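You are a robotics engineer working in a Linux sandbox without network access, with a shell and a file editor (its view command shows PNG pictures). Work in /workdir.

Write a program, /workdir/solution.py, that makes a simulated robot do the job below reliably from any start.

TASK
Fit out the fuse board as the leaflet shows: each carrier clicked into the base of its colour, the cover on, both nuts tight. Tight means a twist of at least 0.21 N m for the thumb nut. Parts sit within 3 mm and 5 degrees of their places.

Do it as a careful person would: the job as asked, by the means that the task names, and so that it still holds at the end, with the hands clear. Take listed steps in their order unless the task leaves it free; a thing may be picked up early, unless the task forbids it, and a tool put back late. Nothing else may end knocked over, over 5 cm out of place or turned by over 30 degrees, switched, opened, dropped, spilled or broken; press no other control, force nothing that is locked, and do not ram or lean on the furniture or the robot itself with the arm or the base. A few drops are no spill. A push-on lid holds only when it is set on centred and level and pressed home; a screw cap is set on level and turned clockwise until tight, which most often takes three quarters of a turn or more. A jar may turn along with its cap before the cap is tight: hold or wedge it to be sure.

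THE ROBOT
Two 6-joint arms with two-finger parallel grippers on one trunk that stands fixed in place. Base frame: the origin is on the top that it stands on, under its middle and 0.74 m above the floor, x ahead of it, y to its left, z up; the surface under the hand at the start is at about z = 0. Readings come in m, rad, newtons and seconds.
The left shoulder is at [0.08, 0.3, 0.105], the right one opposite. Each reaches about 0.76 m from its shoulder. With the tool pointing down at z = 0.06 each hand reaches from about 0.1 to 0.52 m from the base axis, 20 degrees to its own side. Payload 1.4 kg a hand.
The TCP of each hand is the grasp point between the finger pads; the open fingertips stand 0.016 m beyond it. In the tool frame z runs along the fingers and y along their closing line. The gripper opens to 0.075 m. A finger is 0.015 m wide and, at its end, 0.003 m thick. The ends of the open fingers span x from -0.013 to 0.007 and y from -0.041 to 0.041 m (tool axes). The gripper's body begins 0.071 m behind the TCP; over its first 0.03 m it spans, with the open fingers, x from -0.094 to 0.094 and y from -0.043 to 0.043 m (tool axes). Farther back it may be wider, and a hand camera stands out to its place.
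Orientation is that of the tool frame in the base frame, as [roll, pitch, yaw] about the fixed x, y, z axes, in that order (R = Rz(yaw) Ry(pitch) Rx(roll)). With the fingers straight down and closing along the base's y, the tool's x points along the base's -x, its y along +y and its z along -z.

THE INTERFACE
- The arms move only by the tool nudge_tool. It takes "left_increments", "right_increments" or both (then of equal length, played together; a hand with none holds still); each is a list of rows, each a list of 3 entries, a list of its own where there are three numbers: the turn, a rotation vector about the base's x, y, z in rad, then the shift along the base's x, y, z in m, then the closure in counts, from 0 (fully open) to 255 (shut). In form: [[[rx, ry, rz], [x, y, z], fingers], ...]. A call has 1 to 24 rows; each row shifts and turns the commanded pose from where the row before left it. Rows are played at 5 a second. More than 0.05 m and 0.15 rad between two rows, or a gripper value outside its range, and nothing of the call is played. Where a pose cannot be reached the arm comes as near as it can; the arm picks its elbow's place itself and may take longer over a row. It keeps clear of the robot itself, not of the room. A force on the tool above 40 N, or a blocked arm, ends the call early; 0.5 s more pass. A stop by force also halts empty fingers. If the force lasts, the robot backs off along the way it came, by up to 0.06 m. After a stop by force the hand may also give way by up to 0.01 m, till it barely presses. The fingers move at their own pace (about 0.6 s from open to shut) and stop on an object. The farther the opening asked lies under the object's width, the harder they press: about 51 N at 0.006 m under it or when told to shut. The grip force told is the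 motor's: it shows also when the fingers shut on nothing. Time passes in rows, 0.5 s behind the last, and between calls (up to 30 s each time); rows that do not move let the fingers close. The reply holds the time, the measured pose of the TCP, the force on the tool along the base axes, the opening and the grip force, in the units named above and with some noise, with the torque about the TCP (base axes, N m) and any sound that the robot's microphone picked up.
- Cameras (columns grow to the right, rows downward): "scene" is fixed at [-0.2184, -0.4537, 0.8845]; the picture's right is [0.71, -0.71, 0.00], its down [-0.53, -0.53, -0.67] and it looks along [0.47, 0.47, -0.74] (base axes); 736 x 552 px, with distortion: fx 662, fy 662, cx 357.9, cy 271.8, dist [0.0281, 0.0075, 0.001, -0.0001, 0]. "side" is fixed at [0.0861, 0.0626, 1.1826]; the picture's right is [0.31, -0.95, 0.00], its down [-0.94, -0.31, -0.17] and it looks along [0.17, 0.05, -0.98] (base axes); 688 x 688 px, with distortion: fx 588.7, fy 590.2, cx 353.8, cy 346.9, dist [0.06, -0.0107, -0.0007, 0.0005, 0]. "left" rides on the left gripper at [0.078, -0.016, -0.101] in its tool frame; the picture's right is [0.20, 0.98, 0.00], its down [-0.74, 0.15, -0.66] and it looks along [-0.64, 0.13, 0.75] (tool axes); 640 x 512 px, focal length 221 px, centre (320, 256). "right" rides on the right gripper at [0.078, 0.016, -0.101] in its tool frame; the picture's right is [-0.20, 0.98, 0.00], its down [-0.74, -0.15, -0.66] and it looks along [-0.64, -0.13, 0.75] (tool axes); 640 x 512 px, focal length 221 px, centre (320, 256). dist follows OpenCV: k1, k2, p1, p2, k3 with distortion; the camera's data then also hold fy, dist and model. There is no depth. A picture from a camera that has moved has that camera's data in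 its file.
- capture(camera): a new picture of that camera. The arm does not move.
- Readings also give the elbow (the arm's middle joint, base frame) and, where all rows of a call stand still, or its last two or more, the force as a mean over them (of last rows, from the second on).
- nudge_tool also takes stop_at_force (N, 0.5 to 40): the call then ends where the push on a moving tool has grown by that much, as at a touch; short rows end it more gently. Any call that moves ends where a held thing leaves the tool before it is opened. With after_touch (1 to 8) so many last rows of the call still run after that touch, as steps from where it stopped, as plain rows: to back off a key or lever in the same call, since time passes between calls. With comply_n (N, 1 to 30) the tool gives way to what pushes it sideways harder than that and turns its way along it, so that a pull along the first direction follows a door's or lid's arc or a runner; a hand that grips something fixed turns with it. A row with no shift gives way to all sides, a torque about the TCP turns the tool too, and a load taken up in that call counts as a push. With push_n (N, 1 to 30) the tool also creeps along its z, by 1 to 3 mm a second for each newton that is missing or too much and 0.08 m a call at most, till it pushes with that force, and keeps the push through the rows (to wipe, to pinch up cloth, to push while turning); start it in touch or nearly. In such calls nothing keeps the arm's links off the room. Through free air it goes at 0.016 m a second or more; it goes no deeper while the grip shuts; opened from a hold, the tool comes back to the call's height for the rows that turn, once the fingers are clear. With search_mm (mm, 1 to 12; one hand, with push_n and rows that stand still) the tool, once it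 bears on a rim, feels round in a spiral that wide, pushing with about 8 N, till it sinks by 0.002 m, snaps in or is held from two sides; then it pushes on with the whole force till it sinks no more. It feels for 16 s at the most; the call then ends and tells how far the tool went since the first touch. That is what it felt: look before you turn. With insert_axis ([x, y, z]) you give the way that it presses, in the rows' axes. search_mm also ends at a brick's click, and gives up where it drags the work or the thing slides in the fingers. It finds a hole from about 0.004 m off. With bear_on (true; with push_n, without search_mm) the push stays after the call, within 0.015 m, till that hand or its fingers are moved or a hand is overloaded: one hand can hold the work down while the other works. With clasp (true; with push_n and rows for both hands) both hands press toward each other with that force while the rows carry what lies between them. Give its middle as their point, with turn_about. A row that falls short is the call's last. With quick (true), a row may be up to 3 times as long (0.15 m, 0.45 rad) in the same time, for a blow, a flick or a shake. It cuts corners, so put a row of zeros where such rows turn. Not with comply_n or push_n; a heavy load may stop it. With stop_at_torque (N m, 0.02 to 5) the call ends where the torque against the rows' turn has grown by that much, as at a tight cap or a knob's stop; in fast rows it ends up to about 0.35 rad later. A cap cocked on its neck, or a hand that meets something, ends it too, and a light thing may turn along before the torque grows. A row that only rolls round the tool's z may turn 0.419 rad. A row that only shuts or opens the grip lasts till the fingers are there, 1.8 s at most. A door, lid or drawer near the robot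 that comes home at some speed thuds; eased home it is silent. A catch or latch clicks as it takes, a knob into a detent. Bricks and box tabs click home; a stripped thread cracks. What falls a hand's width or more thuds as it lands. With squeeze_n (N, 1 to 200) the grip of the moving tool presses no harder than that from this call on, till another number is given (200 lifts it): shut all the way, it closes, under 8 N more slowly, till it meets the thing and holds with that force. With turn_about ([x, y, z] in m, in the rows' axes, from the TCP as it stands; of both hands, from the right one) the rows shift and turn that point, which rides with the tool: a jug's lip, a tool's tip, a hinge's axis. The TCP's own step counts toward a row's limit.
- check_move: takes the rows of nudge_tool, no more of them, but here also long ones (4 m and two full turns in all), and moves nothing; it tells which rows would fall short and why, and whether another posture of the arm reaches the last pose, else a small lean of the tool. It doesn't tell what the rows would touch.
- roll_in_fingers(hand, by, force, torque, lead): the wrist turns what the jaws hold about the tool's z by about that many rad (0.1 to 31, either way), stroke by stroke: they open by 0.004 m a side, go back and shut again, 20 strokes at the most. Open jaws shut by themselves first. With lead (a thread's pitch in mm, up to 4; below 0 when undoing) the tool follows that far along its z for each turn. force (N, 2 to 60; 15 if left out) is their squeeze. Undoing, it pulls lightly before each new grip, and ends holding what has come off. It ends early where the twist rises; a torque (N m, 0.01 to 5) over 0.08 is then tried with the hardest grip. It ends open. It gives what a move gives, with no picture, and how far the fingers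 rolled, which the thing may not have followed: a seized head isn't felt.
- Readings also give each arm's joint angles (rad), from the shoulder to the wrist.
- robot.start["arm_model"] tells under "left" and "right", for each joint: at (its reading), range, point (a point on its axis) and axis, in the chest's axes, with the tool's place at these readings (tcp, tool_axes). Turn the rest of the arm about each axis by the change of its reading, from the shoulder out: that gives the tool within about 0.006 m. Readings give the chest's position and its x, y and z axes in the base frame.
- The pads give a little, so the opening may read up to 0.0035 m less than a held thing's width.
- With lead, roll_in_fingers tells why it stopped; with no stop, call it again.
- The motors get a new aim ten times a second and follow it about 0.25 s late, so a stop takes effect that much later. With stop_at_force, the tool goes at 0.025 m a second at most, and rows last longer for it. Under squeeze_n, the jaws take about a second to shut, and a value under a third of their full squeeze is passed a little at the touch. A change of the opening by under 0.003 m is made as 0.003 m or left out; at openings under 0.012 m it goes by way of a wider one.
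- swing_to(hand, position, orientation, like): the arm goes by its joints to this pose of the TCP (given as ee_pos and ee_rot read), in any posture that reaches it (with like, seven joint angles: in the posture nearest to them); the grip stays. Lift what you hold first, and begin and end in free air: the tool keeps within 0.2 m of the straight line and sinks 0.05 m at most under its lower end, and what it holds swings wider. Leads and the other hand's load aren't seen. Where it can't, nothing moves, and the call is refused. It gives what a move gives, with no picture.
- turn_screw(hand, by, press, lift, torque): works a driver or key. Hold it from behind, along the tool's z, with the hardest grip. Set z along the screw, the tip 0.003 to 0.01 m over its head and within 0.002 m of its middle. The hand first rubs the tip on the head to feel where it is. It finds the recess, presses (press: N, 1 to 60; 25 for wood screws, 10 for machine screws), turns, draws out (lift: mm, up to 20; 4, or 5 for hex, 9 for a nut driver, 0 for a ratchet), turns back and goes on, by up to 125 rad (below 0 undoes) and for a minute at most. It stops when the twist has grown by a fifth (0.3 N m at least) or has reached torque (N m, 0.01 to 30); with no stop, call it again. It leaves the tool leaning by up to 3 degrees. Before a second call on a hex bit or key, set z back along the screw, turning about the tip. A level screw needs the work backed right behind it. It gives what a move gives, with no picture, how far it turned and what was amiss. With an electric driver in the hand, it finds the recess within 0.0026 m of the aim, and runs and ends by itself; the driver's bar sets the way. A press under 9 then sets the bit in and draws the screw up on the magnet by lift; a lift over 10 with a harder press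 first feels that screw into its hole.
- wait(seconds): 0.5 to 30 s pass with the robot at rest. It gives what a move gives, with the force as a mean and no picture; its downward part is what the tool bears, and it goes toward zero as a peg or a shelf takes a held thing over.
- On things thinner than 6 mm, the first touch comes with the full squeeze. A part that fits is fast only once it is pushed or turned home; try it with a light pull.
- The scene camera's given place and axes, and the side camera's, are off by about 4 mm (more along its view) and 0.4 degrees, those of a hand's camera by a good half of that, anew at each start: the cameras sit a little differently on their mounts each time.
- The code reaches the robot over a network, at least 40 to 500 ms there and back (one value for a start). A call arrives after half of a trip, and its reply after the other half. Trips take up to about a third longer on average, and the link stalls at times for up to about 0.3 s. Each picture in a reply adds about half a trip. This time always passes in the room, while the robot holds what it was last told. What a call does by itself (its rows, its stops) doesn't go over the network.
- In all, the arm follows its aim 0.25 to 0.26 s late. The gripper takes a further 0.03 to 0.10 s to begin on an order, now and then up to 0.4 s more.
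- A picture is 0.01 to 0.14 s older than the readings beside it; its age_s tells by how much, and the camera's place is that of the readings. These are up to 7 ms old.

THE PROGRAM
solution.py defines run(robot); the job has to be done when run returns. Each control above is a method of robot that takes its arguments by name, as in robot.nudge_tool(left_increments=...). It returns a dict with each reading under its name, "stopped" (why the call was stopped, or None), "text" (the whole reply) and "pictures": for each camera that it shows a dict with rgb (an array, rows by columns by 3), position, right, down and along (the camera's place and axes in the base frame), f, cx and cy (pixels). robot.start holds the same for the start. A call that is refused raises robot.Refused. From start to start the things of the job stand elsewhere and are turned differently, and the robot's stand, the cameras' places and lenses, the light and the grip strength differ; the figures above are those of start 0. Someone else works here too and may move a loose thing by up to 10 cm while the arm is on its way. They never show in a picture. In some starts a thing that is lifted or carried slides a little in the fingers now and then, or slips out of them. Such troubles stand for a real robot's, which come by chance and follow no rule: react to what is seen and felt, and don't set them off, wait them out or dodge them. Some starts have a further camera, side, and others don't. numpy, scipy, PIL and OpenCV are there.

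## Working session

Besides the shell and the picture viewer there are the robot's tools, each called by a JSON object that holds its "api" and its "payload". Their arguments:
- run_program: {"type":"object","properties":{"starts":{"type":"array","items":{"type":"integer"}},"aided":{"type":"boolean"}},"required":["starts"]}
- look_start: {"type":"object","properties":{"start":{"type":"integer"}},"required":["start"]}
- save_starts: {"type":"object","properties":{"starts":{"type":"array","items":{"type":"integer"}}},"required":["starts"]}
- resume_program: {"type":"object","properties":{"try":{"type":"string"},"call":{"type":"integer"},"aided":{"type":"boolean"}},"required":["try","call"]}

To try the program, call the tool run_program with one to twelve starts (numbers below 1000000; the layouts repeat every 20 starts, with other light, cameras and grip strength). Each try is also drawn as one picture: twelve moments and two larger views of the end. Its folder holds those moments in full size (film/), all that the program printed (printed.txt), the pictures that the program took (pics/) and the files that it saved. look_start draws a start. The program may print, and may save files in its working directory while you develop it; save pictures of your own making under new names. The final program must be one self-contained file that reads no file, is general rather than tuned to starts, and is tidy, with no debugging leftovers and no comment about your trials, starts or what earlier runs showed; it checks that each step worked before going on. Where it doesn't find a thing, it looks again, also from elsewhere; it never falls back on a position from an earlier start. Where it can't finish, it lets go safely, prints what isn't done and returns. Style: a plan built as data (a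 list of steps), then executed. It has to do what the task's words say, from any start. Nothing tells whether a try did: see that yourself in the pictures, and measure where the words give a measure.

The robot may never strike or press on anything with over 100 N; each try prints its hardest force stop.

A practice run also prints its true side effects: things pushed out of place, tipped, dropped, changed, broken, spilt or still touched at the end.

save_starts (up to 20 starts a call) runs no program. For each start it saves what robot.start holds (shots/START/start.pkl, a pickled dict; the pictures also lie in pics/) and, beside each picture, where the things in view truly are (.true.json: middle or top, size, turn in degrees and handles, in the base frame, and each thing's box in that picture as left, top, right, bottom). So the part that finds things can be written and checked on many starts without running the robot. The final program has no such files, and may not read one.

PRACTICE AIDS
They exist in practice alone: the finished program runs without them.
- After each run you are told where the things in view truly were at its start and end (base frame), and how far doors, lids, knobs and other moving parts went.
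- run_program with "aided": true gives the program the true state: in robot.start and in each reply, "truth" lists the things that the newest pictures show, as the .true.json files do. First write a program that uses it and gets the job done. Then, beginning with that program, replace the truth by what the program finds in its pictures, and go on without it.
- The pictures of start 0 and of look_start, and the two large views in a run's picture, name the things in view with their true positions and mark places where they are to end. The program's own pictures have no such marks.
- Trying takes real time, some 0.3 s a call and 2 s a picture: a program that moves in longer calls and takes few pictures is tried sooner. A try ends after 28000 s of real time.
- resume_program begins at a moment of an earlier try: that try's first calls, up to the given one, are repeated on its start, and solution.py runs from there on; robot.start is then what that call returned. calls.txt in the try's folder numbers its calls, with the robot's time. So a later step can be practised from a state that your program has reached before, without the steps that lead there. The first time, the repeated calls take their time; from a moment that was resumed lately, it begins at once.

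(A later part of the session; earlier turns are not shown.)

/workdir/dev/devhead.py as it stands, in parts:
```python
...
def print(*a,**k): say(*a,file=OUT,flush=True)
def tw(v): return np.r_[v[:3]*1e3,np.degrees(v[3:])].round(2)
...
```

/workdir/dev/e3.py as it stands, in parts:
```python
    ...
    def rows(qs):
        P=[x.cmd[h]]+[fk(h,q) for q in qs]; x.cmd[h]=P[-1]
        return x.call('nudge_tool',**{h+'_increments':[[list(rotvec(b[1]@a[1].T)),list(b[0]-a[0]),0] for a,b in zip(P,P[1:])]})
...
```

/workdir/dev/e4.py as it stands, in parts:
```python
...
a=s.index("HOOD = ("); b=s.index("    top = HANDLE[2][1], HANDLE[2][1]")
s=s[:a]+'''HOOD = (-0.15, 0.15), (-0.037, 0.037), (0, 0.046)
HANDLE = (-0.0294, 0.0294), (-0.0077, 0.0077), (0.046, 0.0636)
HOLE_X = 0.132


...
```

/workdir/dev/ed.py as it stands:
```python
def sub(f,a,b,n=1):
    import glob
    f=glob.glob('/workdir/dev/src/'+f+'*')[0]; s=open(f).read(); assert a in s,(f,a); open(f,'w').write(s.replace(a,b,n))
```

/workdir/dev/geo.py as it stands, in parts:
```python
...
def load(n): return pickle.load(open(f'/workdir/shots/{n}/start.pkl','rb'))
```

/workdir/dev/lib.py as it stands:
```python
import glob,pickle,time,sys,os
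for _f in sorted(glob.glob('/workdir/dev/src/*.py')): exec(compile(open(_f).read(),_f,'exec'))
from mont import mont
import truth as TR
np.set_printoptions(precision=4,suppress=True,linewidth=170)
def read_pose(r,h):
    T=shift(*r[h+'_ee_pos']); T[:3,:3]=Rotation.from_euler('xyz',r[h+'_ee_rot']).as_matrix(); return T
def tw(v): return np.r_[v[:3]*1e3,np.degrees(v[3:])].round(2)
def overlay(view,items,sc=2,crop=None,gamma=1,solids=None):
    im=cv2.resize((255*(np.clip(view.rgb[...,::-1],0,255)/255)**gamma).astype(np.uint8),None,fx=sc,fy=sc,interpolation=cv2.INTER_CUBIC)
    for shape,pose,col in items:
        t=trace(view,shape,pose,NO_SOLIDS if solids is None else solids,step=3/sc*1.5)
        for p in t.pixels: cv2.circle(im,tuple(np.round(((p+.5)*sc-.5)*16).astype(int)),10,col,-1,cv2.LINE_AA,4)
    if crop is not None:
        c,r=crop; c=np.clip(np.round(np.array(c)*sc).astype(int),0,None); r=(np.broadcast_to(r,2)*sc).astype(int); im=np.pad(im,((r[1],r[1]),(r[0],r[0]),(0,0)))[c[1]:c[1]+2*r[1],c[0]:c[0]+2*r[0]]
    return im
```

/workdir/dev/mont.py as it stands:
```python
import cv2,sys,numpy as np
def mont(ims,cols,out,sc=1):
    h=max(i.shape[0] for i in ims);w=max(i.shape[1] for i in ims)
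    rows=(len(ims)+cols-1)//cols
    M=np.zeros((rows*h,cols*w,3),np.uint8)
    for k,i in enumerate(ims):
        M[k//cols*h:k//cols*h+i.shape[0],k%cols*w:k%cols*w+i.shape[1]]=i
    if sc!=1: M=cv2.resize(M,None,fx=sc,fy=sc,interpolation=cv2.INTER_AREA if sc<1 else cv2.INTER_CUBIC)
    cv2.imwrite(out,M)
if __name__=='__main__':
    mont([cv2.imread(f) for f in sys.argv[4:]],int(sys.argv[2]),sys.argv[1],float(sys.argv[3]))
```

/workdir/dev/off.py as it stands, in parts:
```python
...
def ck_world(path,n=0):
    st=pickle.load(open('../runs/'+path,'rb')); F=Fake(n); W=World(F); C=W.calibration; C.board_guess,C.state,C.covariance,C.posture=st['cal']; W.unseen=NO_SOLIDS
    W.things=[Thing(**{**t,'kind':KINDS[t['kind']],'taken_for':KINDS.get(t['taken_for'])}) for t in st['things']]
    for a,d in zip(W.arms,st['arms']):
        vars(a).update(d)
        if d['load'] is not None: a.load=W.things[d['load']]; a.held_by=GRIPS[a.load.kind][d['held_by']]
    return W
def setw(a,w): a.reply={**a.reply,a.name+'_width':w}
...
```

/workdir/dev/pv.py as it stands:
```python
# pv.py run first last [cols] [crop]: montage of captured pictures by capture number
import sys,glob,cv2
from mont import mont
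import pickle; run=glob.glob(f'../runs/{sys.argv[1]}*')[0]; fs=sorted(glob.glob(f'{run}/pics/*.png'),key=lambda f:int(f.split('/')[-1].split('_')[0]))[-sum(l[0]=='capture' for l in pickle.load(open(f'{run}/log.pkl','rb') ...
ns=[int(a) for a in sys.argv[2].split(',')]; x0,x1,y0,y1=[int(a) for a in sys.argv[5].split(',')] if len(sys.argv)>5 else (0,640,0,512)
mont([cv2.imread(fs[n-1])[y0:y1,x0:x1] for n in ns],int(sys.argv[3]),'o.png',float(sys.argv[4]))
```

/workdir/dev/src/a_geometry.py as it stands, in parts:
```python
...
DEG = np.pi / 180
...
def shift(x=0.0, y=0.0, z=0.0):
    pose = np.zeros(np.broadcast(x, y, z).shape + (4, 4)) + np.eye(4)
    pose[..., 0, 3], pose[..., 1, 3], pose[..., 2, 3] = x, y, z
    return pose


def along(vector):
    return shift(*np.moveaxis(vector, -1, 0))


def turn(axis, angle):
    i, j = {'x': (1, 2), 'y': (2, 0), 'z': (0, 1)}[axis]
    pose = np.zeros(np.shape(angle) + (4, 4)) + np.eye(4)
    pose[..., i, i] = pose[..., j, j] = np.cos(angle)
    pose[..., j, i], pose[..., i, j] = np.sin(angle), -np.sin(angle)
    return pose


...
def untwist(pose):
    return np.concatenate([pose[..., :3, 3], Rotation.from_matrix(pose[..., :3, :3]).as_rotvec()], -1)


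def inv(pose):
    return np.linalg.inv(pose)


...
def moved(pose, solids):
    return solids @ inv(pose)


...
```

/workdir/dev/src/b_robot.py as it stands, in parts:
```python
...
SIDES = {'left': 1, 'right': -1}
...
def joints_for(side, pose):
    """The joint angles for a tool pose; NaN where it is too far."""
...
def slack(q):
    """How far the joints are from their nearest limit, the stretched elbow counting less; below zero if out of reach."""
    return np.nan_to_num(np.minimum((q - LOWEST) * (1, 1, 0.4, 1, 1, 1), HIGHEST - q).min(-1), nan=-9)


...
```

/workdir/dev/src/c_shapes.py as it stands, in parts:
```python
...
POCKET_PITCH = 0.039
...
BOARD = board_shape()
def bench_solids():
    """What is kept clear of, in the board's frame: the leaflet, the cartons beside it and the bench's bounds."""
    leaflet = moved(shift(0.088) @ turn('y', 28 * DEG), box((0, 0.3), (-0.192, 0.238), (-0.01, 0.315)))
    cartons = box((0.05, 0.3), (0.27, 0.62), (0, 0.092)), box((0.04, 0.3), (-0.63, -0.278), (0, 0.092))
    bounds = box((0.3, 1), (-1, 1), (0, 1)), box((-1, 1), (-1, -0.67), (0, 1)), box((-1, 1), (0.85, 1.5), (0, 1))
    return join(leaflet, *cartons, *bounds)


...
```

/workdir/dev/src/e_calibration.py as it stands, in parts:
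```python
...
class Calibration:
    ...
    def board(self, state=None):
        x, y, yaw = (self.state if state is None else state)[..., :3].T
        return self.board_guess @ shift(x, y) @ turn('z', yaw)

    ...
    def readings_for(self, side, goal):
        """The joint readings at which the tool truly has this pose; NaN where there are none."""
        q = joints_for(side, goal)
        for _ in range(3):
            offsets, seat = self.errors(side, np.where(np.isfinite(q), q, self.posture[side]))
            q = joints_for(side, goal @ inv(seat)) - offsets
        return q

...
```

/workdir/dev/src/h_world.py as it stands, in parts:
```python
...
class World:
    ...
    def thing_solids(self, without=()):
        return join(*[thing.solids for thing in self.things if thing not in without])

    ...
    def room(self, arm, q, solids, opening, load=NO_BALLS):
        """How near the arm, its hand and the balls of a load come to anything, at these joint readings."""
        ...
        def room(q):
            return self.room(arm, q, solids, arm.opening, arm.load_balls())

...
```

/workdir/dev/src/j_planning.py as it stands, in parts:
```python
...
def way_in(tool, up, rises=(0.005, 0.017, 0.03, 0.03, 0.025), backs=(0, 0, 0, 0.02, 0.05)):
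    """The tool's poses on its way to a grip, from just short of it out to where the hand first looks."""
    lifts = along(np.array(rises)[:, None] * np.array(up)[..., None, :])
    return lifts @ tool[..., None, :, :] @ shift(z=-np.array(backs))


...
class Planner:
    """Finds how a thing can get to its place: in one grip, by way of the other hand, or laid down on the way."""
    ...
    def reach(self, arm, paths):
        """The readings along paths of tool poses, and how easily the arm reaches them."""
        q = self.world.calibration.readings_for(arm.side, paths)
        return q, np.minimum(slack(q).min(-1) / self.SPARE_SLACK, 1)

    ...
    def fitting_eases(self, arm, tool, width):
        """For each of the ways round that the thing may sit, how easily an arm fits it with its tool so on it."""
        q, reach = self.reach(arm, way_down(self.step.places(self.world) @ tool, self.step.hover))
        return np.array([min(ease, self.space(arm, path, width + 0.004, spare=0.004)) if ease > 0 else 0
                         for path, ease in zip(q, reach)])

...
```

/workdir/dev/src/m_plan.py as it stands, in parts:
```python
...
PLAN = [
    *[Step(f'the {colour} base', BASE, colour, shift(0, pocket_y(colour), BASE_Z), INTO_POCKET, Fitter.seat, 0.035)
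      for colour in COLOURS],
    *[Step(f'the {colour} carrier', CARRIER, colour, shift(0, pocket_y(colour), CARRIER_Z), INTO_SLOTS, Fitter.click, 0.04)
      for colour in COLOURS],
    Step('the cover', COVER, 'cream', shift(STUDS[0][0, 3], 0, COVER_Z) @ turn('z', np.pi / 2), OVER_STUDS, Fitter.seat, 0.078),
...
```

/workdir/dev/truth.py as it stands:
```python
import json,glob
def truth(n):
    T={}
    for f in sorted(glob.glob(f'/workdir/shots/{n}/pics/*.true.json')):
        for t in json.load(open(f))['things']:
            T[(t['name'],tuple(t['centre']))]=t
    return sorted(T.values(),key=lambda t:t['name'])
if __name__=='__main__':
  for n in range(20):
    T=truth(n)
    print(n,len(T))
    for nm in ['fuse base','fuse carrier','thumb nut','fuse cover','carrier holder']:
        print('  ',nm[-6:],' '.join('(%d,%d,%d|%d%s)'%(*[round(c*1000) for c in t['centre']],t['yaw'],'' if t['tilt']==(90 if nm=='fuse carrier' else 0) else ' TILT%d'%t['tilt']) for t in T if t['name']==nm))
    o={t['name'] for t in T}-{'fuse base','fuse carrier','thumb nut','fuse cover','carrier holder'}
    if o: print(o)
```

```bash
cd /workdir/dev && cat > x1.py <<'EOF'
exec(open('off.py').read())
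for path,i in (('036_start230/ck_419.pkl',8),('036_start229/ck_517.pkl',10)):
    W=ck_world(path); a=[a for a in W.arms if a.load][0]; st=PLAN[i]; setw(a,.021)
    print(a.name,a.held_by.pitch/DEG,Planner(W,a.load,st).fitting_eases(a,inv(a.hold),.0218))
    for place in st.place@st.turns:
        for h in (.04,.02,0):
            for tl in (-8,0,8):
                pose=shift(z=h)@along(place[:3,3]-(0,0,.025))@turn('x',tl*DEG)@along(-place[:3,3]+(0,0,.025))@place
                q=W.calibration.readings_for(a.side,W.board@pose@inv(a.hold)); 
                if np.isfinite(q).any() or abs(joints_for(a.side,W.board@pose@inv(a.hold))[5])<2: print(h,tl,q.round(2),slack(q).round(2))
EOF
python x1.py; sed -n '118,150p' ../runs/036_start230/out.txt | grep -v "^line" | cut -c1-200
```

```text
left 36.0 [0.     0.5881]
0.04 -8 [-0.42   nan   nan   nan  0.35  2.9 ] -9.0
0.04 0 [-0.46   nan   nan   nan  0.27  2.8 ] -9.0
0.04 8 [-0.5    nan   nan   nan  0.19  2.7 ] -9.0
0.02 -8 [-0.42   nan   nan   nan  0.35  2.9 ] -9.0
0.02 0 [-0.46   nan   nan   nan  0.27  2.8 ] -9.0
0.02 8 [-0.5    nan   nan   nan  0.19  2.7 ] -9.0
0 -8 [-0.42   nan   nan   nan  0.35  2.9 ] -9.0
0 0 [-0.46   nan   nan   nan  0.27  2.8 ] -9.0
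0 8 [-0.5    nan   nan   nan  0.19  2.7 ] -9.0
0.04 -8 [-0.55  0.76  0.89  0.95 -0.21 -0.48] 0.23
0.04 0 [-0.59  0.91  0.59  1.16 -0.34 -0.46] 0.12
0.04 8 [-0.64   nan   nan   nan -0.46 -0.44] -9.0
0.02 -8 [-0.55  0.74  0.99  0.86 -0.21 -0.48] 0.28
0.02 0 [-0.59  0.87  0.76  1.04 -0.34 -0.46] 0.18
0.02 8 [-0.64   nan   nan   nan -0.46 -0.44] -9.0
0 -8 [-0.55  0.74  1.08  0.78 -0.21 -0.48] 0.31
0 0 [-0.59  0.85  0.87  0.95 -0.34 -0.46] 0.23
0 8 [-0.64  1.01  0.56  1.16 -0.46 -0.44] 0.1
right 36.0 [0.6323 0.    ]
0.04 -8 [0.66  nan  nan  nan 0.45 0.57] -9.0
0.04 0 [0.62 0.89 0.62 1.11 0.33 0.58] 0.13
0.04 8 [0.57 0.73 0.91 0.89 0.21 0.6 ] 0.25
0.02 -8 [0.66  nan  nan  nan 0.45 0.57] -9.0
0.02 0 [0.62 0.84 0.77 0.99 0.33 0.58] 0.19
0.02 8 [0.57 0.72 1.02 0.8  0.21 0.6 ] 0.29
0 -8 [0.66 1.   0.56 1.12 0.45 0.57] 0.11
0 0 [0.62 0.83 0.89 0.89 0.33 0.58] 0.24
0 8 [0.57 0.71 1.1  0.72 0.21 0.6 ] 0.32
0.04 -8 [ 0.54   nan   nan   nan -0.19 -2.56] -9.0
0.04 0 [ 0.5    nan   nan   nan -0.28 -2.66] -9.0
0.04 8 [ 0.46   nan   nan   nan -0.37 -2.76] -9.0
0.02 -8 [ 0.54   nan   nan   nan -0.19 -2.56] -9.0
0.02 0 [ 0.5    nan   nan   nan -0.28 -2.66] -9.0
0.02 8 [ 0.46   nan   nan   nan -0.37 -2.76] -9.0
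0 -8 [ 0.54   nan   nan   nan -0.19 -2.56] -9.0
0 0 [ 0.5    nan   nan   nan -0.28 -2.66] -9.0
0 8 [ 0.46   nan   nan   nan -0.37 -2.76] -9.0
== the yellow carrier t=979 call 425 cpu 267
  meas 427#106 bf1 86/86/45 hold [ 0.33 -0.23  0.87  0.48 -0.19 -0.3 ] w21.0 rel [ -2.   19.9 101.5] rrier [0.532, 0.021, 0.094] y-90.0 t1
!!the yellow carrier: a pose is out of reach
  meas 433#107 bf1 80/80/48 hold [ 0.15 -0.28  1.06  0.43 -0.38  0.03] w21.0 rel [-237.8    3.6   61.2] rrier [0.296, 0.004, 0.053] y-108.0 t1
  pick yellow carrier [ 0.299 -0.008  0.026] ls36:0.55
  loca 442#109 bf1 s0.81 c1.00 n109 [ 0.2999 -0.0093  0.0268] rrier [0.298, 0.001, 0.019] y-108.0 t0
  meas 447#110 bf1 80/80/80 hold [ 0.35 -0.04  0.48  0.13 -0.36 -0.65] w21.0 rel [-237.2    2.4   53.2] rrier [0.297, 0.003, 0.045] y-108.0 t1
== the yellow carrier t=1018 call 447 cpu 275
  meas 450#111 bf1 87/87/87 hold [ 0.2  -0.09  0.77  0.46 -0.33 -0.36] w21.0 rel [  0.4  18.  115.8] rrier [0.534, 0.019, 0.108] y-91.0 t1
!!the yellow carrier: a pose is out of reach
== the yellow carrier t=1032 call 454 cpu 276
  meas 456#112 bf1 82/82/41 hold [ 0.36 -0.21  0.63  0.35 -0.17 -0.23] w21.0 rel [ -1.9  21.4 100.4] rrier [0.532, 0.022, 0.093] y-90.0 t1
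  meas 461#113 bf1 80/80/51 hold [ 0.2  -0.14  0.79  0.36 -0.19  0.  ] w21.0 rel [-3.3 19.3 88.3] rrier [0.531, 0.021, 0.081] y-91.0 t8
  offs 22.1 43.7 8.0
  meas 469#114 bf1 51/80/75 hold [-0.01 -0.14  1.07 -0.31 -0.34 -0.01] w21.0 rel [ -3.2  19.8 100.3] rrier [0.53, 0.02, 0.093] y-90.0 t1
  meas 474#115 bf0 75/78/78 hold [ 0.09 -0.17  0.95  0.94 -0.28 -0.08] w21.0 rel [ 1.7 14.9 95.6] rrier [0.529, 0.021, 0.079] y-90.0 t7
  offs 20.5 46.7 8.6
  meas 482#116 bf1 78/77/76 hold [ 0.23 -0.32  0.72  1.2  -0.27 -0.03] w21.0 rel [ -1.3  17.4 106.8] rrier [0.533, 0.019, 0.099] y-90.0 t1
!!the yellow carrier: a pose is out of reach
  meas 486#117 bf1 78/78/78 hold [ 0.18 -0.09  0.72  0.21 -0.4  -0.44] w21.0 rel [-252.7   -2.3   57.8] rrier [0.281, -0.002, 0.05] y-138.0 t2
  pick green carrier [ 0.331 -0.397  0.009] re18:0.76
  loca 496#119 bf1 s0.79 c0.96 n148 [ 0.3291 -0.3982  0.0129] rrier [0.338, -0.388, 0.011] y76.0 t90
  meas 502#120 bf1 83/83/83 hold [ 0.33  0.19  0.47 -0.55 -0.29 -0.65] w47.0 rel [-191.2 -384.6   39.9] rrier [0.335, -0.386, 0.039] y-34.0 t90
  meas 505#121 bf1 80/79/80 hold [ 0.28  0.17  0.63  0.1  -0.38 -0.19] w47.0 rel [-315.8  -72.3   48.5] rrier [0.215, -0.079, 0.047] y144.0 t90
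  pick green carrier [ 0.217 -0.077  0.011] le6:0.79
  loca 516#123 bf1 s0.82 c0.94 n135 [ 0.2189 -0.0773  0.0146] rrier [0.216, -0.078, 0.011] y70.0 t90
  meas 522#124 bf0 88/86/92 hold [ 0.29  0.12 -3.57  0.07  0.18 -0.16] w47.2 rel [-313.5  -70.8   40.4] rrier [0.215, -0.078, 0.035] y-50.0 t90
  meas 526#125 bf1 88/89/89 hold [-0.47 -0.21 -2.62 -0.23 -0.3  -0.3 ] w47.2 rel [-179.9  141.6   92. ] rrier [0.353, 0.146, 0.085] y97.0 t43
  loca 530#126 bf1 s0.84 c0.76 n81 [0.3589 0.1284 0.092 ] rrier [0.351, 0.146, 0.085] y98.0 t43
  loca 532#127 bf1 s0.76 c0.69 n102 [0.36   0.1289 0.0912] rrier [0.351, 0.146, 0.085] y98.0 t43
```

```bash
cd /workdir/dev && cat > lg.py <<'EOF'
# lg.py run first last : calls in a log
import sys,pickle,glob,numpy as np
np.set_printoptions(precision=3,suppress=True,linewidth=200)
log=[l for l in pickle.load(open(glob.glob(f'../runs/{sys.argv[1]}*')[0]+'/log.pkl','rb')) if 'refused' not in l[2]]
for i in range(int(sys.argv[2]),int(sys.argv[3])+1):
    n,k,r=log[i]; h='left' if 'left_increments' in k or k.get('hand')=='left' or k.get('camera')=='left' else 'right'; inc=k.get(h+'_increments')
    o={a:b for a,b in k.items() if 'incre' not in a and a not in('position','orientation','like')}
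    if n=='capture': print(i,'capture',h); continue
    print(i,n[:5],h[0],'%d rows d%s g%d'%(len(inc),(np.sum([x[1] for x in inc],0)*1e3).round(1),inc[-1][2]) if inc else '',o,np.array(r[h+'_ee_pos']),np.array(r[h+'_joint angles'])[[0,1,3,4,5,6]].round(2),'F',r[h+'_contact_force'],'w%.1f'%(r[h+'_width']*1e3),(r['stopped'] or '')[:40])
EOF
python lg.py 036_start230 456 480; echo; python lg.py 036_start232 862 872;python lg.py 036_start232 877 886
```

```text
456 capture left
457 nudge l 1 rows d[ 3.3 -3.8  9.5] g255 {} [0.533 0.025 0.119] [0.59 0.91 0.58 1.16 1.91 0.46] F [6.4, -4.0, 2.5] w21.0 
458 nudge l 1 rows d[-3.4  0.5 -7. ] g255 {} [0.531 0.027 0.114] [0.59 0.9  0.61 1.15 1.9  0.46] F [-1.9, 0.4, -1.3] w21.0 
459 nudge l 5 rows d[ -3.   -3.1 -24.5] g255 {} [0.526 0.025 0.09 ] [0.64 1.07 0.38 1.3  2.02 0.44] F [4.5, -2.6, 0.8] w21.0 
460 nudge l 1 rows d[1.  1.1 0.4] g255 {} [0.528 0.024 0.097] [0.64 1.09 0.33 1.32 2.02 0.44] F [-3.1, 2.6, -0.2] w21.0 
461 capture left
462 nudge l 1 rows d[ 0.4  0.6 -6. ] g255 {} [0.529 0.024 0.096] [0.64 1.1  0.31 1.33 2.03 0.44] F [-1.1, 1.1, -0.3] w21.0 
463 nudge l 1 rows d[ 4.2 -2.   0. ] g255 {} [0.535 0.021 0.099] [0.63 1.1  0.3  1.31 2.03 0.45] F [-3.9, 2.2, 2.2] w21.0 
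464 nudge l 1 rows d[-3.7  4.4 -1.6] g255 {} [0.53  0.025 0.088] [0.63 1.12 0.3  1.34 2.03 0.44] F [-1.4, 1.5, 0.6] w21.0 
465 nudge l 10 rows d[-14.8   6.7 -38.4] g255 {} [0.548 0.014 0.116] [0.6  0.81 0.82 0.89 1.92 0.47] F [-5.3, 2.3, 7.7] w21.0 
466 nudge l 2 rows d[ 32.  -21.1  63.6] g255 {} [0.536 0.019 0.102] [0.6  0.82 0.83 0.95 1.92 0.47] F [-6.4, 5.5, -3.0] w21.0 
467 nudge l 2 rows d[-11.6   7.8  -9.3] g255 {} [0.533 0.021 0.1  ] [0.6  0.86 0.75 1.03 1.92 0.47] F [-5.9, 3.1, -3.6] w21.0 
468 nudge l 3 rows d[-4.6  7.1  8.7] g255 {} [0.528 0.027 0.107] [0.59 0.92 0.59 1.18 1.9  0.46] F [-7.9, 4.5, -3.9] w21.0 
469 capture left
470 nudge l 1 rows d[ 1.3 -0.9  6.9] g255 {} [0.529 0.027 0.108] [0.59 0.92 0.6  1.16 1.89 0.46] F [4.6, -3.2, 1.1] w21.0 
471 nudge l 1 rows d[0.5 0.2 1.2] g255 {} [0.529 0.027 0.108] [0.59 0.92 0.59 1.17 1.89 0.46] F [-4.0, 3.1, -3.3] w21.0 
472 nudge l 5 rows d[ -4.5  -4.3 -23.2] g255 {} [0.523 0.025 0.087] [0.64 1.09 0.36 1.33 2.01 0.44] F [2.2, -2.5, 0.3] w21.0 
473 nudge l 2 rows d[ 3.  -0.8  8.2] g255 {} [0.532 0.02  0.103] [0.64 1.03 0.42 1.25 2.02 0.44] F [3.4, -3.2, 0.2] w21.0 
474 capture left
475 nudge l 2 rows d[ -2.6   0.6 -10.8] g255 {} [0.53  0.022 0.096] [0.64 1.08 0.34 1.31 2.04 0.45] F [2.9, -2.4, 2.2] w21.0 
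476 nudge l 1 rows d[-0.2  0.2 -0.7] g255 {} [0.53  0.022 0.097] [0.64 1.07 0.38 1.29 2.04 0.45] F [3.2, -3.0, 3.0] w21.0 
477 nudge l 1 rows d[ 0.3  1.4 -0.8] g255 {} [0.529 0.023 0.095] [0.64 1.09 0.33 1.32 2.04 0.45] F [-0.2, 0.7, 0.1] w21.0 
478 nudge l 10 rows d[-13.6   9.7 -38.8] g255 {} [0.546 0.015 0.118] [0.6  0.79 0.84 0.88 1.92 0.47] F [-0.5, -0.9, 11.4] w21.0 
479 nudge l 2 rows d[ 31.  -20.   66.9] g255 {} [0.541 0.017 0.105] [0.6  0.82 0.84 0.92 1.92 0.47] F [6.7, -5.2, 0.9] w21.0 
480 nudge l 2 rows d[-4.6  2.9 -8.1] g255 {} [0.539 0.017 0.112] [0.6  0.83 0.78 0.97 1.93 0.48] F [-6.1, 4.4, -3.6] w21.0 

862 nudge r 16 rows d[ 15.5 -22.7   6. ] g106 {} [ 0.535 -0.038  0.128] [ 0.33  0.8   0.85  1.04  0.75 -1.07] F [-9.5, -1.6, -2.8] w44.0 
863 nudge r 1 rows d[0. 0. 0.] g255 {'squeeze_n': 200} [ 0.534 -0.038  0.129] [ 0.33  0.81  0.82  1.07  0.75 -1.08] F [-1.0, 0.1, -0.4] w28.0 
864 nudge r 15 rows d[-15.6  22.6  -6.2] g255 {'stop_at_torque': 0.15} [ 0.523 -0.021  0.124] [0.7  0.76 0.91 0.99 2.31 1.02] F [3.2, 6.2, 3.4] w27.8 stopped in row 15 (right hand): the torq
865 nudge r 1 rows d[0. 0. 0.] g106 {'squeeze_n': 200} [ 0.522 -0.021  0.122] [0.7  0.76 0.92 0.98 2.31 1.02] F [-2.2, -1.8, -1.3] w43.7 
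866 swing r  {'hand': 'right'} [ 0.522 -0.021  0.123] [0.7  0.76 0.92 0.98 2.31 1.02] F [0.0, 0.6, 0.1] w43.7 
867 nudge r 15 rows d[ 13.  -16.5   3.8] g106 {} [ 0.533 -0.037  0.127] [ 0.34  0.8   0.85  1.04  0.76 -1.08] F [-9.8, -1.6, -4.5] w43.7 
868 nudge r 1 rows d[0. 0. 0.] g255 {'squeeze_n': 200} [ 0.534 -0.035  0.134] [ 0.33  0.8   0.82  1.06  0.75 -1.08] F [-5.3, -1.4, -1.1] w0.0 
869 nudge r 1 rows d[0. 0. 0.] g106 {'squeeze_n': 200} [ 0.533 -0.035  0.131] [ 0.33  0.8   0.82  1.06  0.75 -1.08] F [2.1, 0.6, 1.7] w43.5 
870 nudge r 5 rows d[-2.4  2.2 32.6] g106 {} [ 0.531 -0.035  0.161] [ 0.34  0.85  0.63  1.21  0.75 -1.08] F [-4.9, -0.7, -1.7] w43.5 
871 wait r  {'seconds': 0.5} [ 0.532 -0.035  0.163] [ 0.34  0.85  0.62  1.21  0.75 -1.08] F [-7.4, -1.4, -3.3] w43.5 
872 wait r  {'seconds': 0.5} [ 0.532 -0.035  0.163] [ 0.34  0.85  0.62  1.21  0.75 -1.08] F [-8.4, -1.2, -2.1] w43.5 
877 nudge r 5 rows d[  1.6   0.6 -38.2] g106 {'stop_at_force': 15} [ 0.519 -0.03   0.13 ] [0.52 0.33 1.73 0.06 1.55 0.  ] F [0.3, 0.2, 1.2] w43.5 
878 nudge r 8 rows d[ 15.3 -10.7   5. ] g106 {} [ 0.532 -0.04   0.127] [ 0.3   0.73  1.02  0.88  0.65 -1.05] F [-8.7, -0.7, -1.8] w43.5 
879 nudge r 1 rows d[0. 0. 0.] g255 {'squeeze_n': 200} [ 0.532 -0.04   0.128] [ 0.3   0.74  1.    0.9   0.65 -1.06] F [-1.0, 0.4, -0.4] w28.0 
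880 nudge r 15 rows d[-15.3  25.1  -7.8] g255 {'stop_at_torque': 0.15} [ 0.53  -0.038  0.128] [ 0.31  0.68  1.1   0.8   0.68 -0.98] F [-9.5, -0.4, -2.8] w28.0 stopped in row 2 (right hand): the torqu
881 nudge r 1 rows d[0. 0. 0.] g106 {'squeeze_n': 200} [ 0.53  -0.038  0.128] [ 0.31  0.69  1.1   0.8   0.68 -0.99] F [-3.1, -0.1, -0.3] w44.0 
882 swing r  {'hand': 'right'} [ 0.531 -0.038  0.129] [ 0.31  0.69  1.09  0.8   0.68 -0.98] F [0.8, 0.7, 0.1] w44.0 
883 nudge r 1 rows d[ 4.6 -1.8 -2.3] g106 {} [ 0.534 -0.037  0.131] [ 0.3   0.74  0.98  0.91  0.65 -1.06] F [-7.8, 0.3, -2.8] w44.0 
884 nudge r 1 rows d[0. 0. 0.] g255 {'squeeze_n': 200} [ 0.532 -0.037  0.131] [ 0.3   0.74  0.98  0.92  0.65 -1.06] F [-4.2, 0.3, -0.3] w4.5 
885 nudge r 1 rows d[0. 0. 0.] g106 {'squeeze_n': 200} [ 0.533 -0.038  0.132] [ 0.3   0.74  0.98  0.92  0.65 -1.06] F [-1.5, -0.8, 0.1] w43.5 
886 nudge r 5 rows d[-1.4  1.  33.5] g106 {} [ 0.533 -0.038  0.164] [ 0.3   0.76  0.82  1.05  0.65 -1.06] F [-0.3, -0.3, -0.3] w43.5 
```

```bash
cd /workdir/dev && python pv.py 036_start230 113,114,115,116,117,111 3 2 160,480,130,400
```

```text
(no output)
```

View /workdir/dev/o.png

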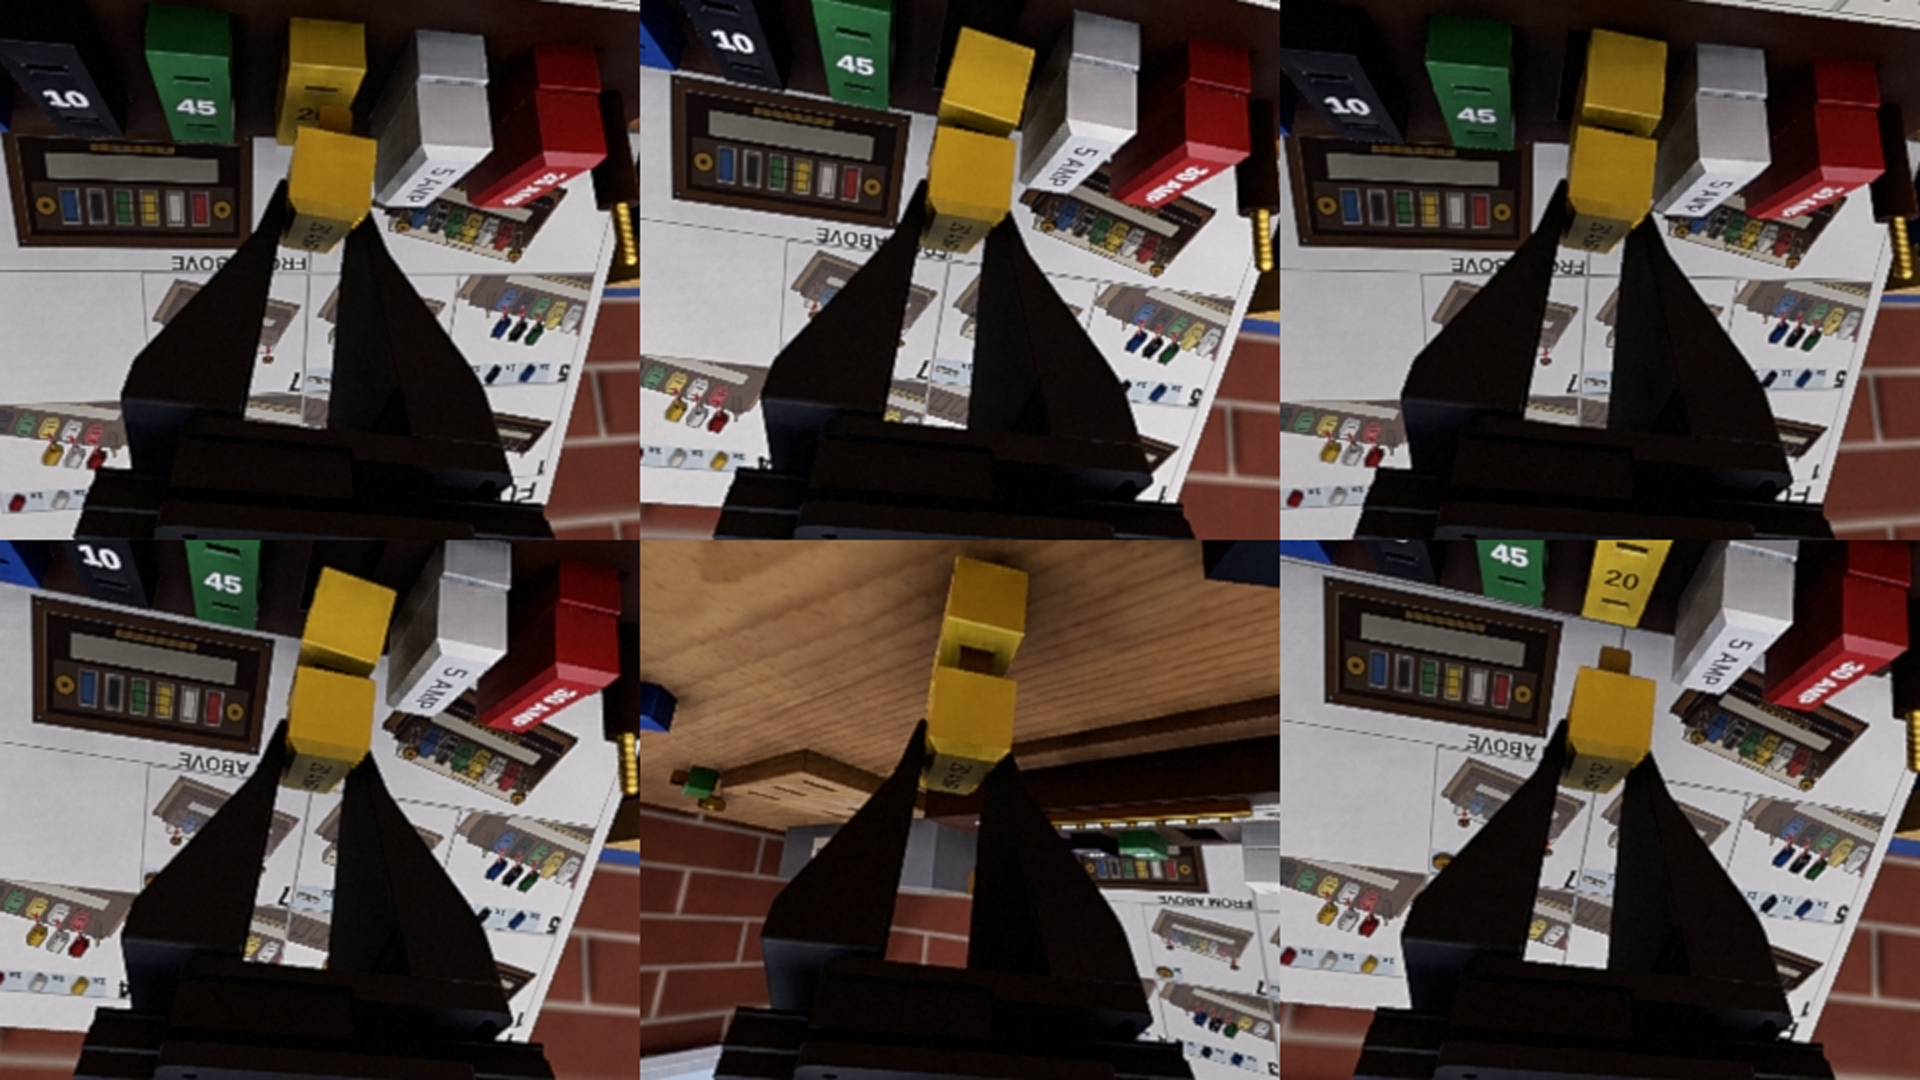

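```bash
cd /workdir/dev && cat > x2.py <<'EOF'
exec(open('lib.py').read())
run,h,i0,i1=sys.argv[1],sys.argv[2],int(sys.argv[3]),int(sys.argv[4]); side=SIDES[h]
log=[l for l in pickle.load(open(glob.glob(f'../runs/{run}*')[0]+'/log.pkl','rb')) if 'refused' not in l[2]]
aim=None
for i,(n,k,r) in enumerate(log[:i1+1]):
    if n=='swing_to' and k['hand']==h: aim=shift(*k['position']); aim[:3,:3]=Rotation.from_euler('xyz',k['orientation']).as_matrix()
    for row in k.get(h+'_increments',[]):
        aim[:3,3]+=row[1]; aim[:3,:3]=Rotation.from_rotvec(row[0]).as_matrix()@aim[:3,:3]
        if i>=i0: print('   aim',aim[:3,3].round(3),joints_for(side,aim).round(2))
    if h+'_increments' in k and (r['stopped'] or 'push_n' in k): aim=read_pose(r,h)
    if i>=i0 and n!='capture': print(i,'t%.1f'%r['t'],read_pose(r,h)[:3,3].round(3),joints_for(side,read_pose(r,h)).round(2),r[h+'_contact_force'],r[h+'_ft_torque'],r['text'].split('\n')[0][:100])
EOF
python x2.py 036_start230 left 463 467
```

```text
Traceback (most recent call last):
  File "/workdir/dev/x2.py", line 8, in <module>
    aim[:3,3]+=row[1]; aim[:3,:3]=Rotation.from_rotvec(row[0]).as_matrix()@aim[:3,:3]
    ~~~^^^^^^
TypeError: 'NoneType' object is not subscriptable
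```

```bash
cd /workdir/dev && sed -i 's/^aim=None/aim=read_pose(log[0][2],h)/' x2.py && python x2.py 036_start230 left 463 467
```

```text
   aim [0.534 0.024 0.088] [-0.63  1.14  0.26  1.34 -0.47 -0.45]
463 t1043.0 [0.535 0.021 0.099] [-0.63  1.1   0.29  1.31 -0.46 -0.45] [-3.9, 2.2, 2.2] [-0.01, -0.08, -0.03] t: 1043.0
   aim [0.531 0.028 0.086] [-0.63  1.14  0.26  1.36 -0.47 -0.44]
464 t1044.1 [0.53  0.026 0.088] [-0.63  1.12  0.3   1.34 -0.46 -0.44] [-1.4, 1.5, 0.6] [-0.06, -0.01, -0.02] t: 1044.1
   aim [0.532 0.028 0.087] [-0.63  1.1   0.34  1.31 -0.46 -0.43]
   aim [0.531 0.028 0.082] [-0.63  1.08  0.4   1.28 -0.46 -0.43]
   aim [0.529 0.028 0.076] [-0.63  1.06  0.46  1.25 -0.46 -0.44]
   aim [0.526 0.021 0.068] [-0.64  1.09  0.43  1.26 -0.44 -0.44]
   aim [0.524 0.013 0.066] [-0.65  1.1   0.41  1.26 -0.42 -0.45]
   aim [0.522 0.005 0.064] [-0.66  1.11  0.4   1.26 -0.41 -0.46]
   aim [0.526 0.01  0.066] [-0.63  1.02  0.56  1.16 -0.36 -0.47]
   aim [0.523 0.016 0.061] [-0.61  0.96  0.7   1.08 -0.32 -0.47]
   aim [0.519 0.022 0.055] [-0.6   0.89  0.84  1.   -0.29 -0.48]
   aim [0.516 0.035 0.048] [-0.59  0.9   0.86  1.02 -0.31 -0.47]
465 t1047.0 [0.548 0.014 0.116] [-0.6   0.81  0.83  0.89 -0.35 -0.47] [-5.3, 2.3, 7.7] [-0.01, -0.11, 0.01] t: 1047.0
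   aim [0.532 0.025 0.08 ] [-0.59  0.85  0.84  0.97 -0.33 -0.47]
   aim [0.548 0.014 0.111] [-0.6   0.83  0.81  0.9  -0.35 -0.46]
466 t1048.6 [0.536 0.019 0.102] [-0.6   0.82  0.82  0.95 -0.35 -0.47] [-6.4, 5.5, -3.0] [0.03, 0.09, 0.02] t: 1048.6
   aim [0.537 0.021 0.097] [-0.6   0.84  0.81  0.97 -0.35 -0.47]
   aim [0.536 0.022 0.102] [-0.6   0.86  0.75  1.02 -0.35 -0.47]
467 t1049.9 [0.533 0.022 0.1  ] [-0.6   0.86  0.75  1.03 -0.35 -0.47] [-5.9, 3.1, -3.6] [-0.03, -0.03, -0.02] t: 1049.9
```

```bash
cd /workdir/dev && python - <<'EOF'
from ed import sub
sub('l_',"How a thing is worked into its place, one corner first; the corner's y is toward the middle of the board.","How a thing is worked into its place, one corner first; that may be mirrored in y.")
sub('l_','''        corner = np.multiply(entry.corner, (1, -np.sign(place[1, 3]) or 1, 1))
''','''        """The hand leans toward its own side, unless a post stands there."""
        by_post = arm.side * place[1, 3] > 2 * POCKET_PITCH
        corner = np.multiply(entry.corner, (1, -arm.side if by_post else arm.side, 1))
''')
sub('f_','''            rows += list(np.linspace(rows[-1], (q, lean), count + 1)[1:])
''','''            count = max(count, np.nan_to_num(abs(q - rows[-1][0]).max() / self.GENTLE_STEP))
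            rows += list(np.linspace(rows[-1], (q, lean), int(count) + 1)[1:])
''')
sub('f_','''    STIFFNESS =''','''    GENTLE_STEP = 0.04
    STIFFNESS =''')
EOF
cat > x3.py <<'EOF'
exec(open('off.py').read())
W=ck_world('036_start233/ck_633.pkl'); t=[t for t in W.things if t.loose and t.colour=='black'][0]; st=PLAN[10]
print('in board',tw(untwist(inv(W.board)@t.pose)),[(str(o),(inv(W.board)@o.pose)[:3,3].round(3)) for o in W.things if o.loose]); print((inv(W.board)@t.pose).round(2))
P=Planner(W,t,st); out=[]
grips=[g for g in P.grips if t.pose[2,:3]@g.up>.6]
for a in W.arms[1:]:
  for g in grips:
    q,r=P.reach(a,t.pose@way_in(g.tool,g.up))
    if r>0:
        parts={k:W.room(a,q,s,g.width+.011).min()*1e3 for k,s in (('board',moved(W.board,BOARD.solids)),('leaf',moved(W.board,bench_solids()[:1])),('cart',moved(W.board,bench_solids()[2:3])),('things',W.thing_solids([t])))}
        print('%s w%.0f p%.0f d%.0f r%.2f'%(g.face[:3,0],g.width*1e3,g.pitch/DEG,g.depth*1e3,r),{k:round(v) for k,v in parts.items()})
EOF
python x3.py; python - <<'EOF'
import re
L=open('/workdir/runs/036_start233/out.txt').read()
print(re.findall(r'== the black carrier.*',L))
EOF
python pv.py 036_start233 156,157,158,159 2 1.3
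```

```text
in board [  63.5  -234.8     4.75   80.1    50.94   50.35] [('black carrier', array([ 0.064, -0.235,  0.005])), ('blue carrier', array([-0.147, -0.529,  0.011])), ('holder', array([-0.042, -0.309,  0.02 ])), ('nut', array([-0.175, -0.154,  0.008])), ('nut', array([-0.265, -0.341,  0.009])), ('blue carrier', array([-0.171, -0.5  ,  0.003])), ('cover', array([-0.173,  0.369, -0.004]))]
[[ 0.42  0.01  0.91  0.06]
 [ 0.91 -0.01 -0.42 -0.23]
 [ 0.    1.   -0.01  0.  ]
 [ 0.    0.    0.    1.  ]]
[ 0. -0.  1.] w48 p18 d18 r0.65 {'board': 3, 'leaf': 3, 'cart': -16, 'things': -1}
[ 0. -0.  1.] w48 p24 d18 r1.00 {'board': 3, 'leaf': 3, 'cart': -12, 'things': -4}
[ 0. -0.  1.] w48 p30 d18 r1.00 {'board': 3, 'leaf': 3, 'cart': -9, 'things': -6}
[ 0. -0.  1.] w48 p36 d18 r1.00 {'board': -2, 'leaf': 3, 'cart': -7, 'things': -7}
[ 0. -0.  1.] w48 p42 d18 r1.00 {'board': -16, 'leaf': 3, 'cart': -4, 'things': -7}
[ 0. -0.  1.] w48 p48 d18 r1.00 {'board': -20, 'leaf': 3, 'cart': 1, 'things': -10}
[ 0. -0.  1.] w48 p54 d18 r1.00 {'board': -21, 'leaf': -4, 'cart': -4, 'things': -8}
[ 0. -0.  1.] w48 p60 d18 r1.00 {'board': -25, 'leaf': -19, 'cart': -19, 'things': -19}
[ 1.  0. -0.] w23 p42 d14 r0.18 {'board': 6, 'leaf': 6, 'cart': -23, 'things': -17}
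[ 1.  0. -0.] w23 p48 d14 r0.47 {'board': 6, 'leaf': 6, 'cart': -30, 'things': -31}
[ 1.  0. -0.] w23 p54 d14 r0.66 {'board': -3, 'leaf': -3, 'cart': -38, 'things': -28}
[ 1.  0. -0.] w23 p60 d14 r0.75 {'board': -17, 'leaf': -17, 'cart': -35, 'things': -26}
[ 1.  0. -0.] w23 p42 d9 r0.04 {'board': 11, 'leaf': 11, 'cart': -20, 'things': -12}
[ 1.  0. -0.] w23 p48 d9 r0.35 {'board': 11, 'leaf': 11, 'cart': -25, 'things': -26}
[ 1.  0. -0.] w23 p54 d9 r0.55 {'board': 2, 'leaf': 2, 'cart': -33, 'things': -29}
[ 1.  0. -0.] w23 p60 d9 r0.65 {'board': -12, 'leaf': -12, 'cart': -35, 'things': -31}
['== the black carrier t=1182 call 602 cpu 384', '== the black carrier t=1262 call 633 cpu 426', '== the black carrier t=1348 call 662 cpu 472', '== the black carrier t=1430 call 694 cpu 515', '== the black carrier t=1520 call 723 cpu 560']
```

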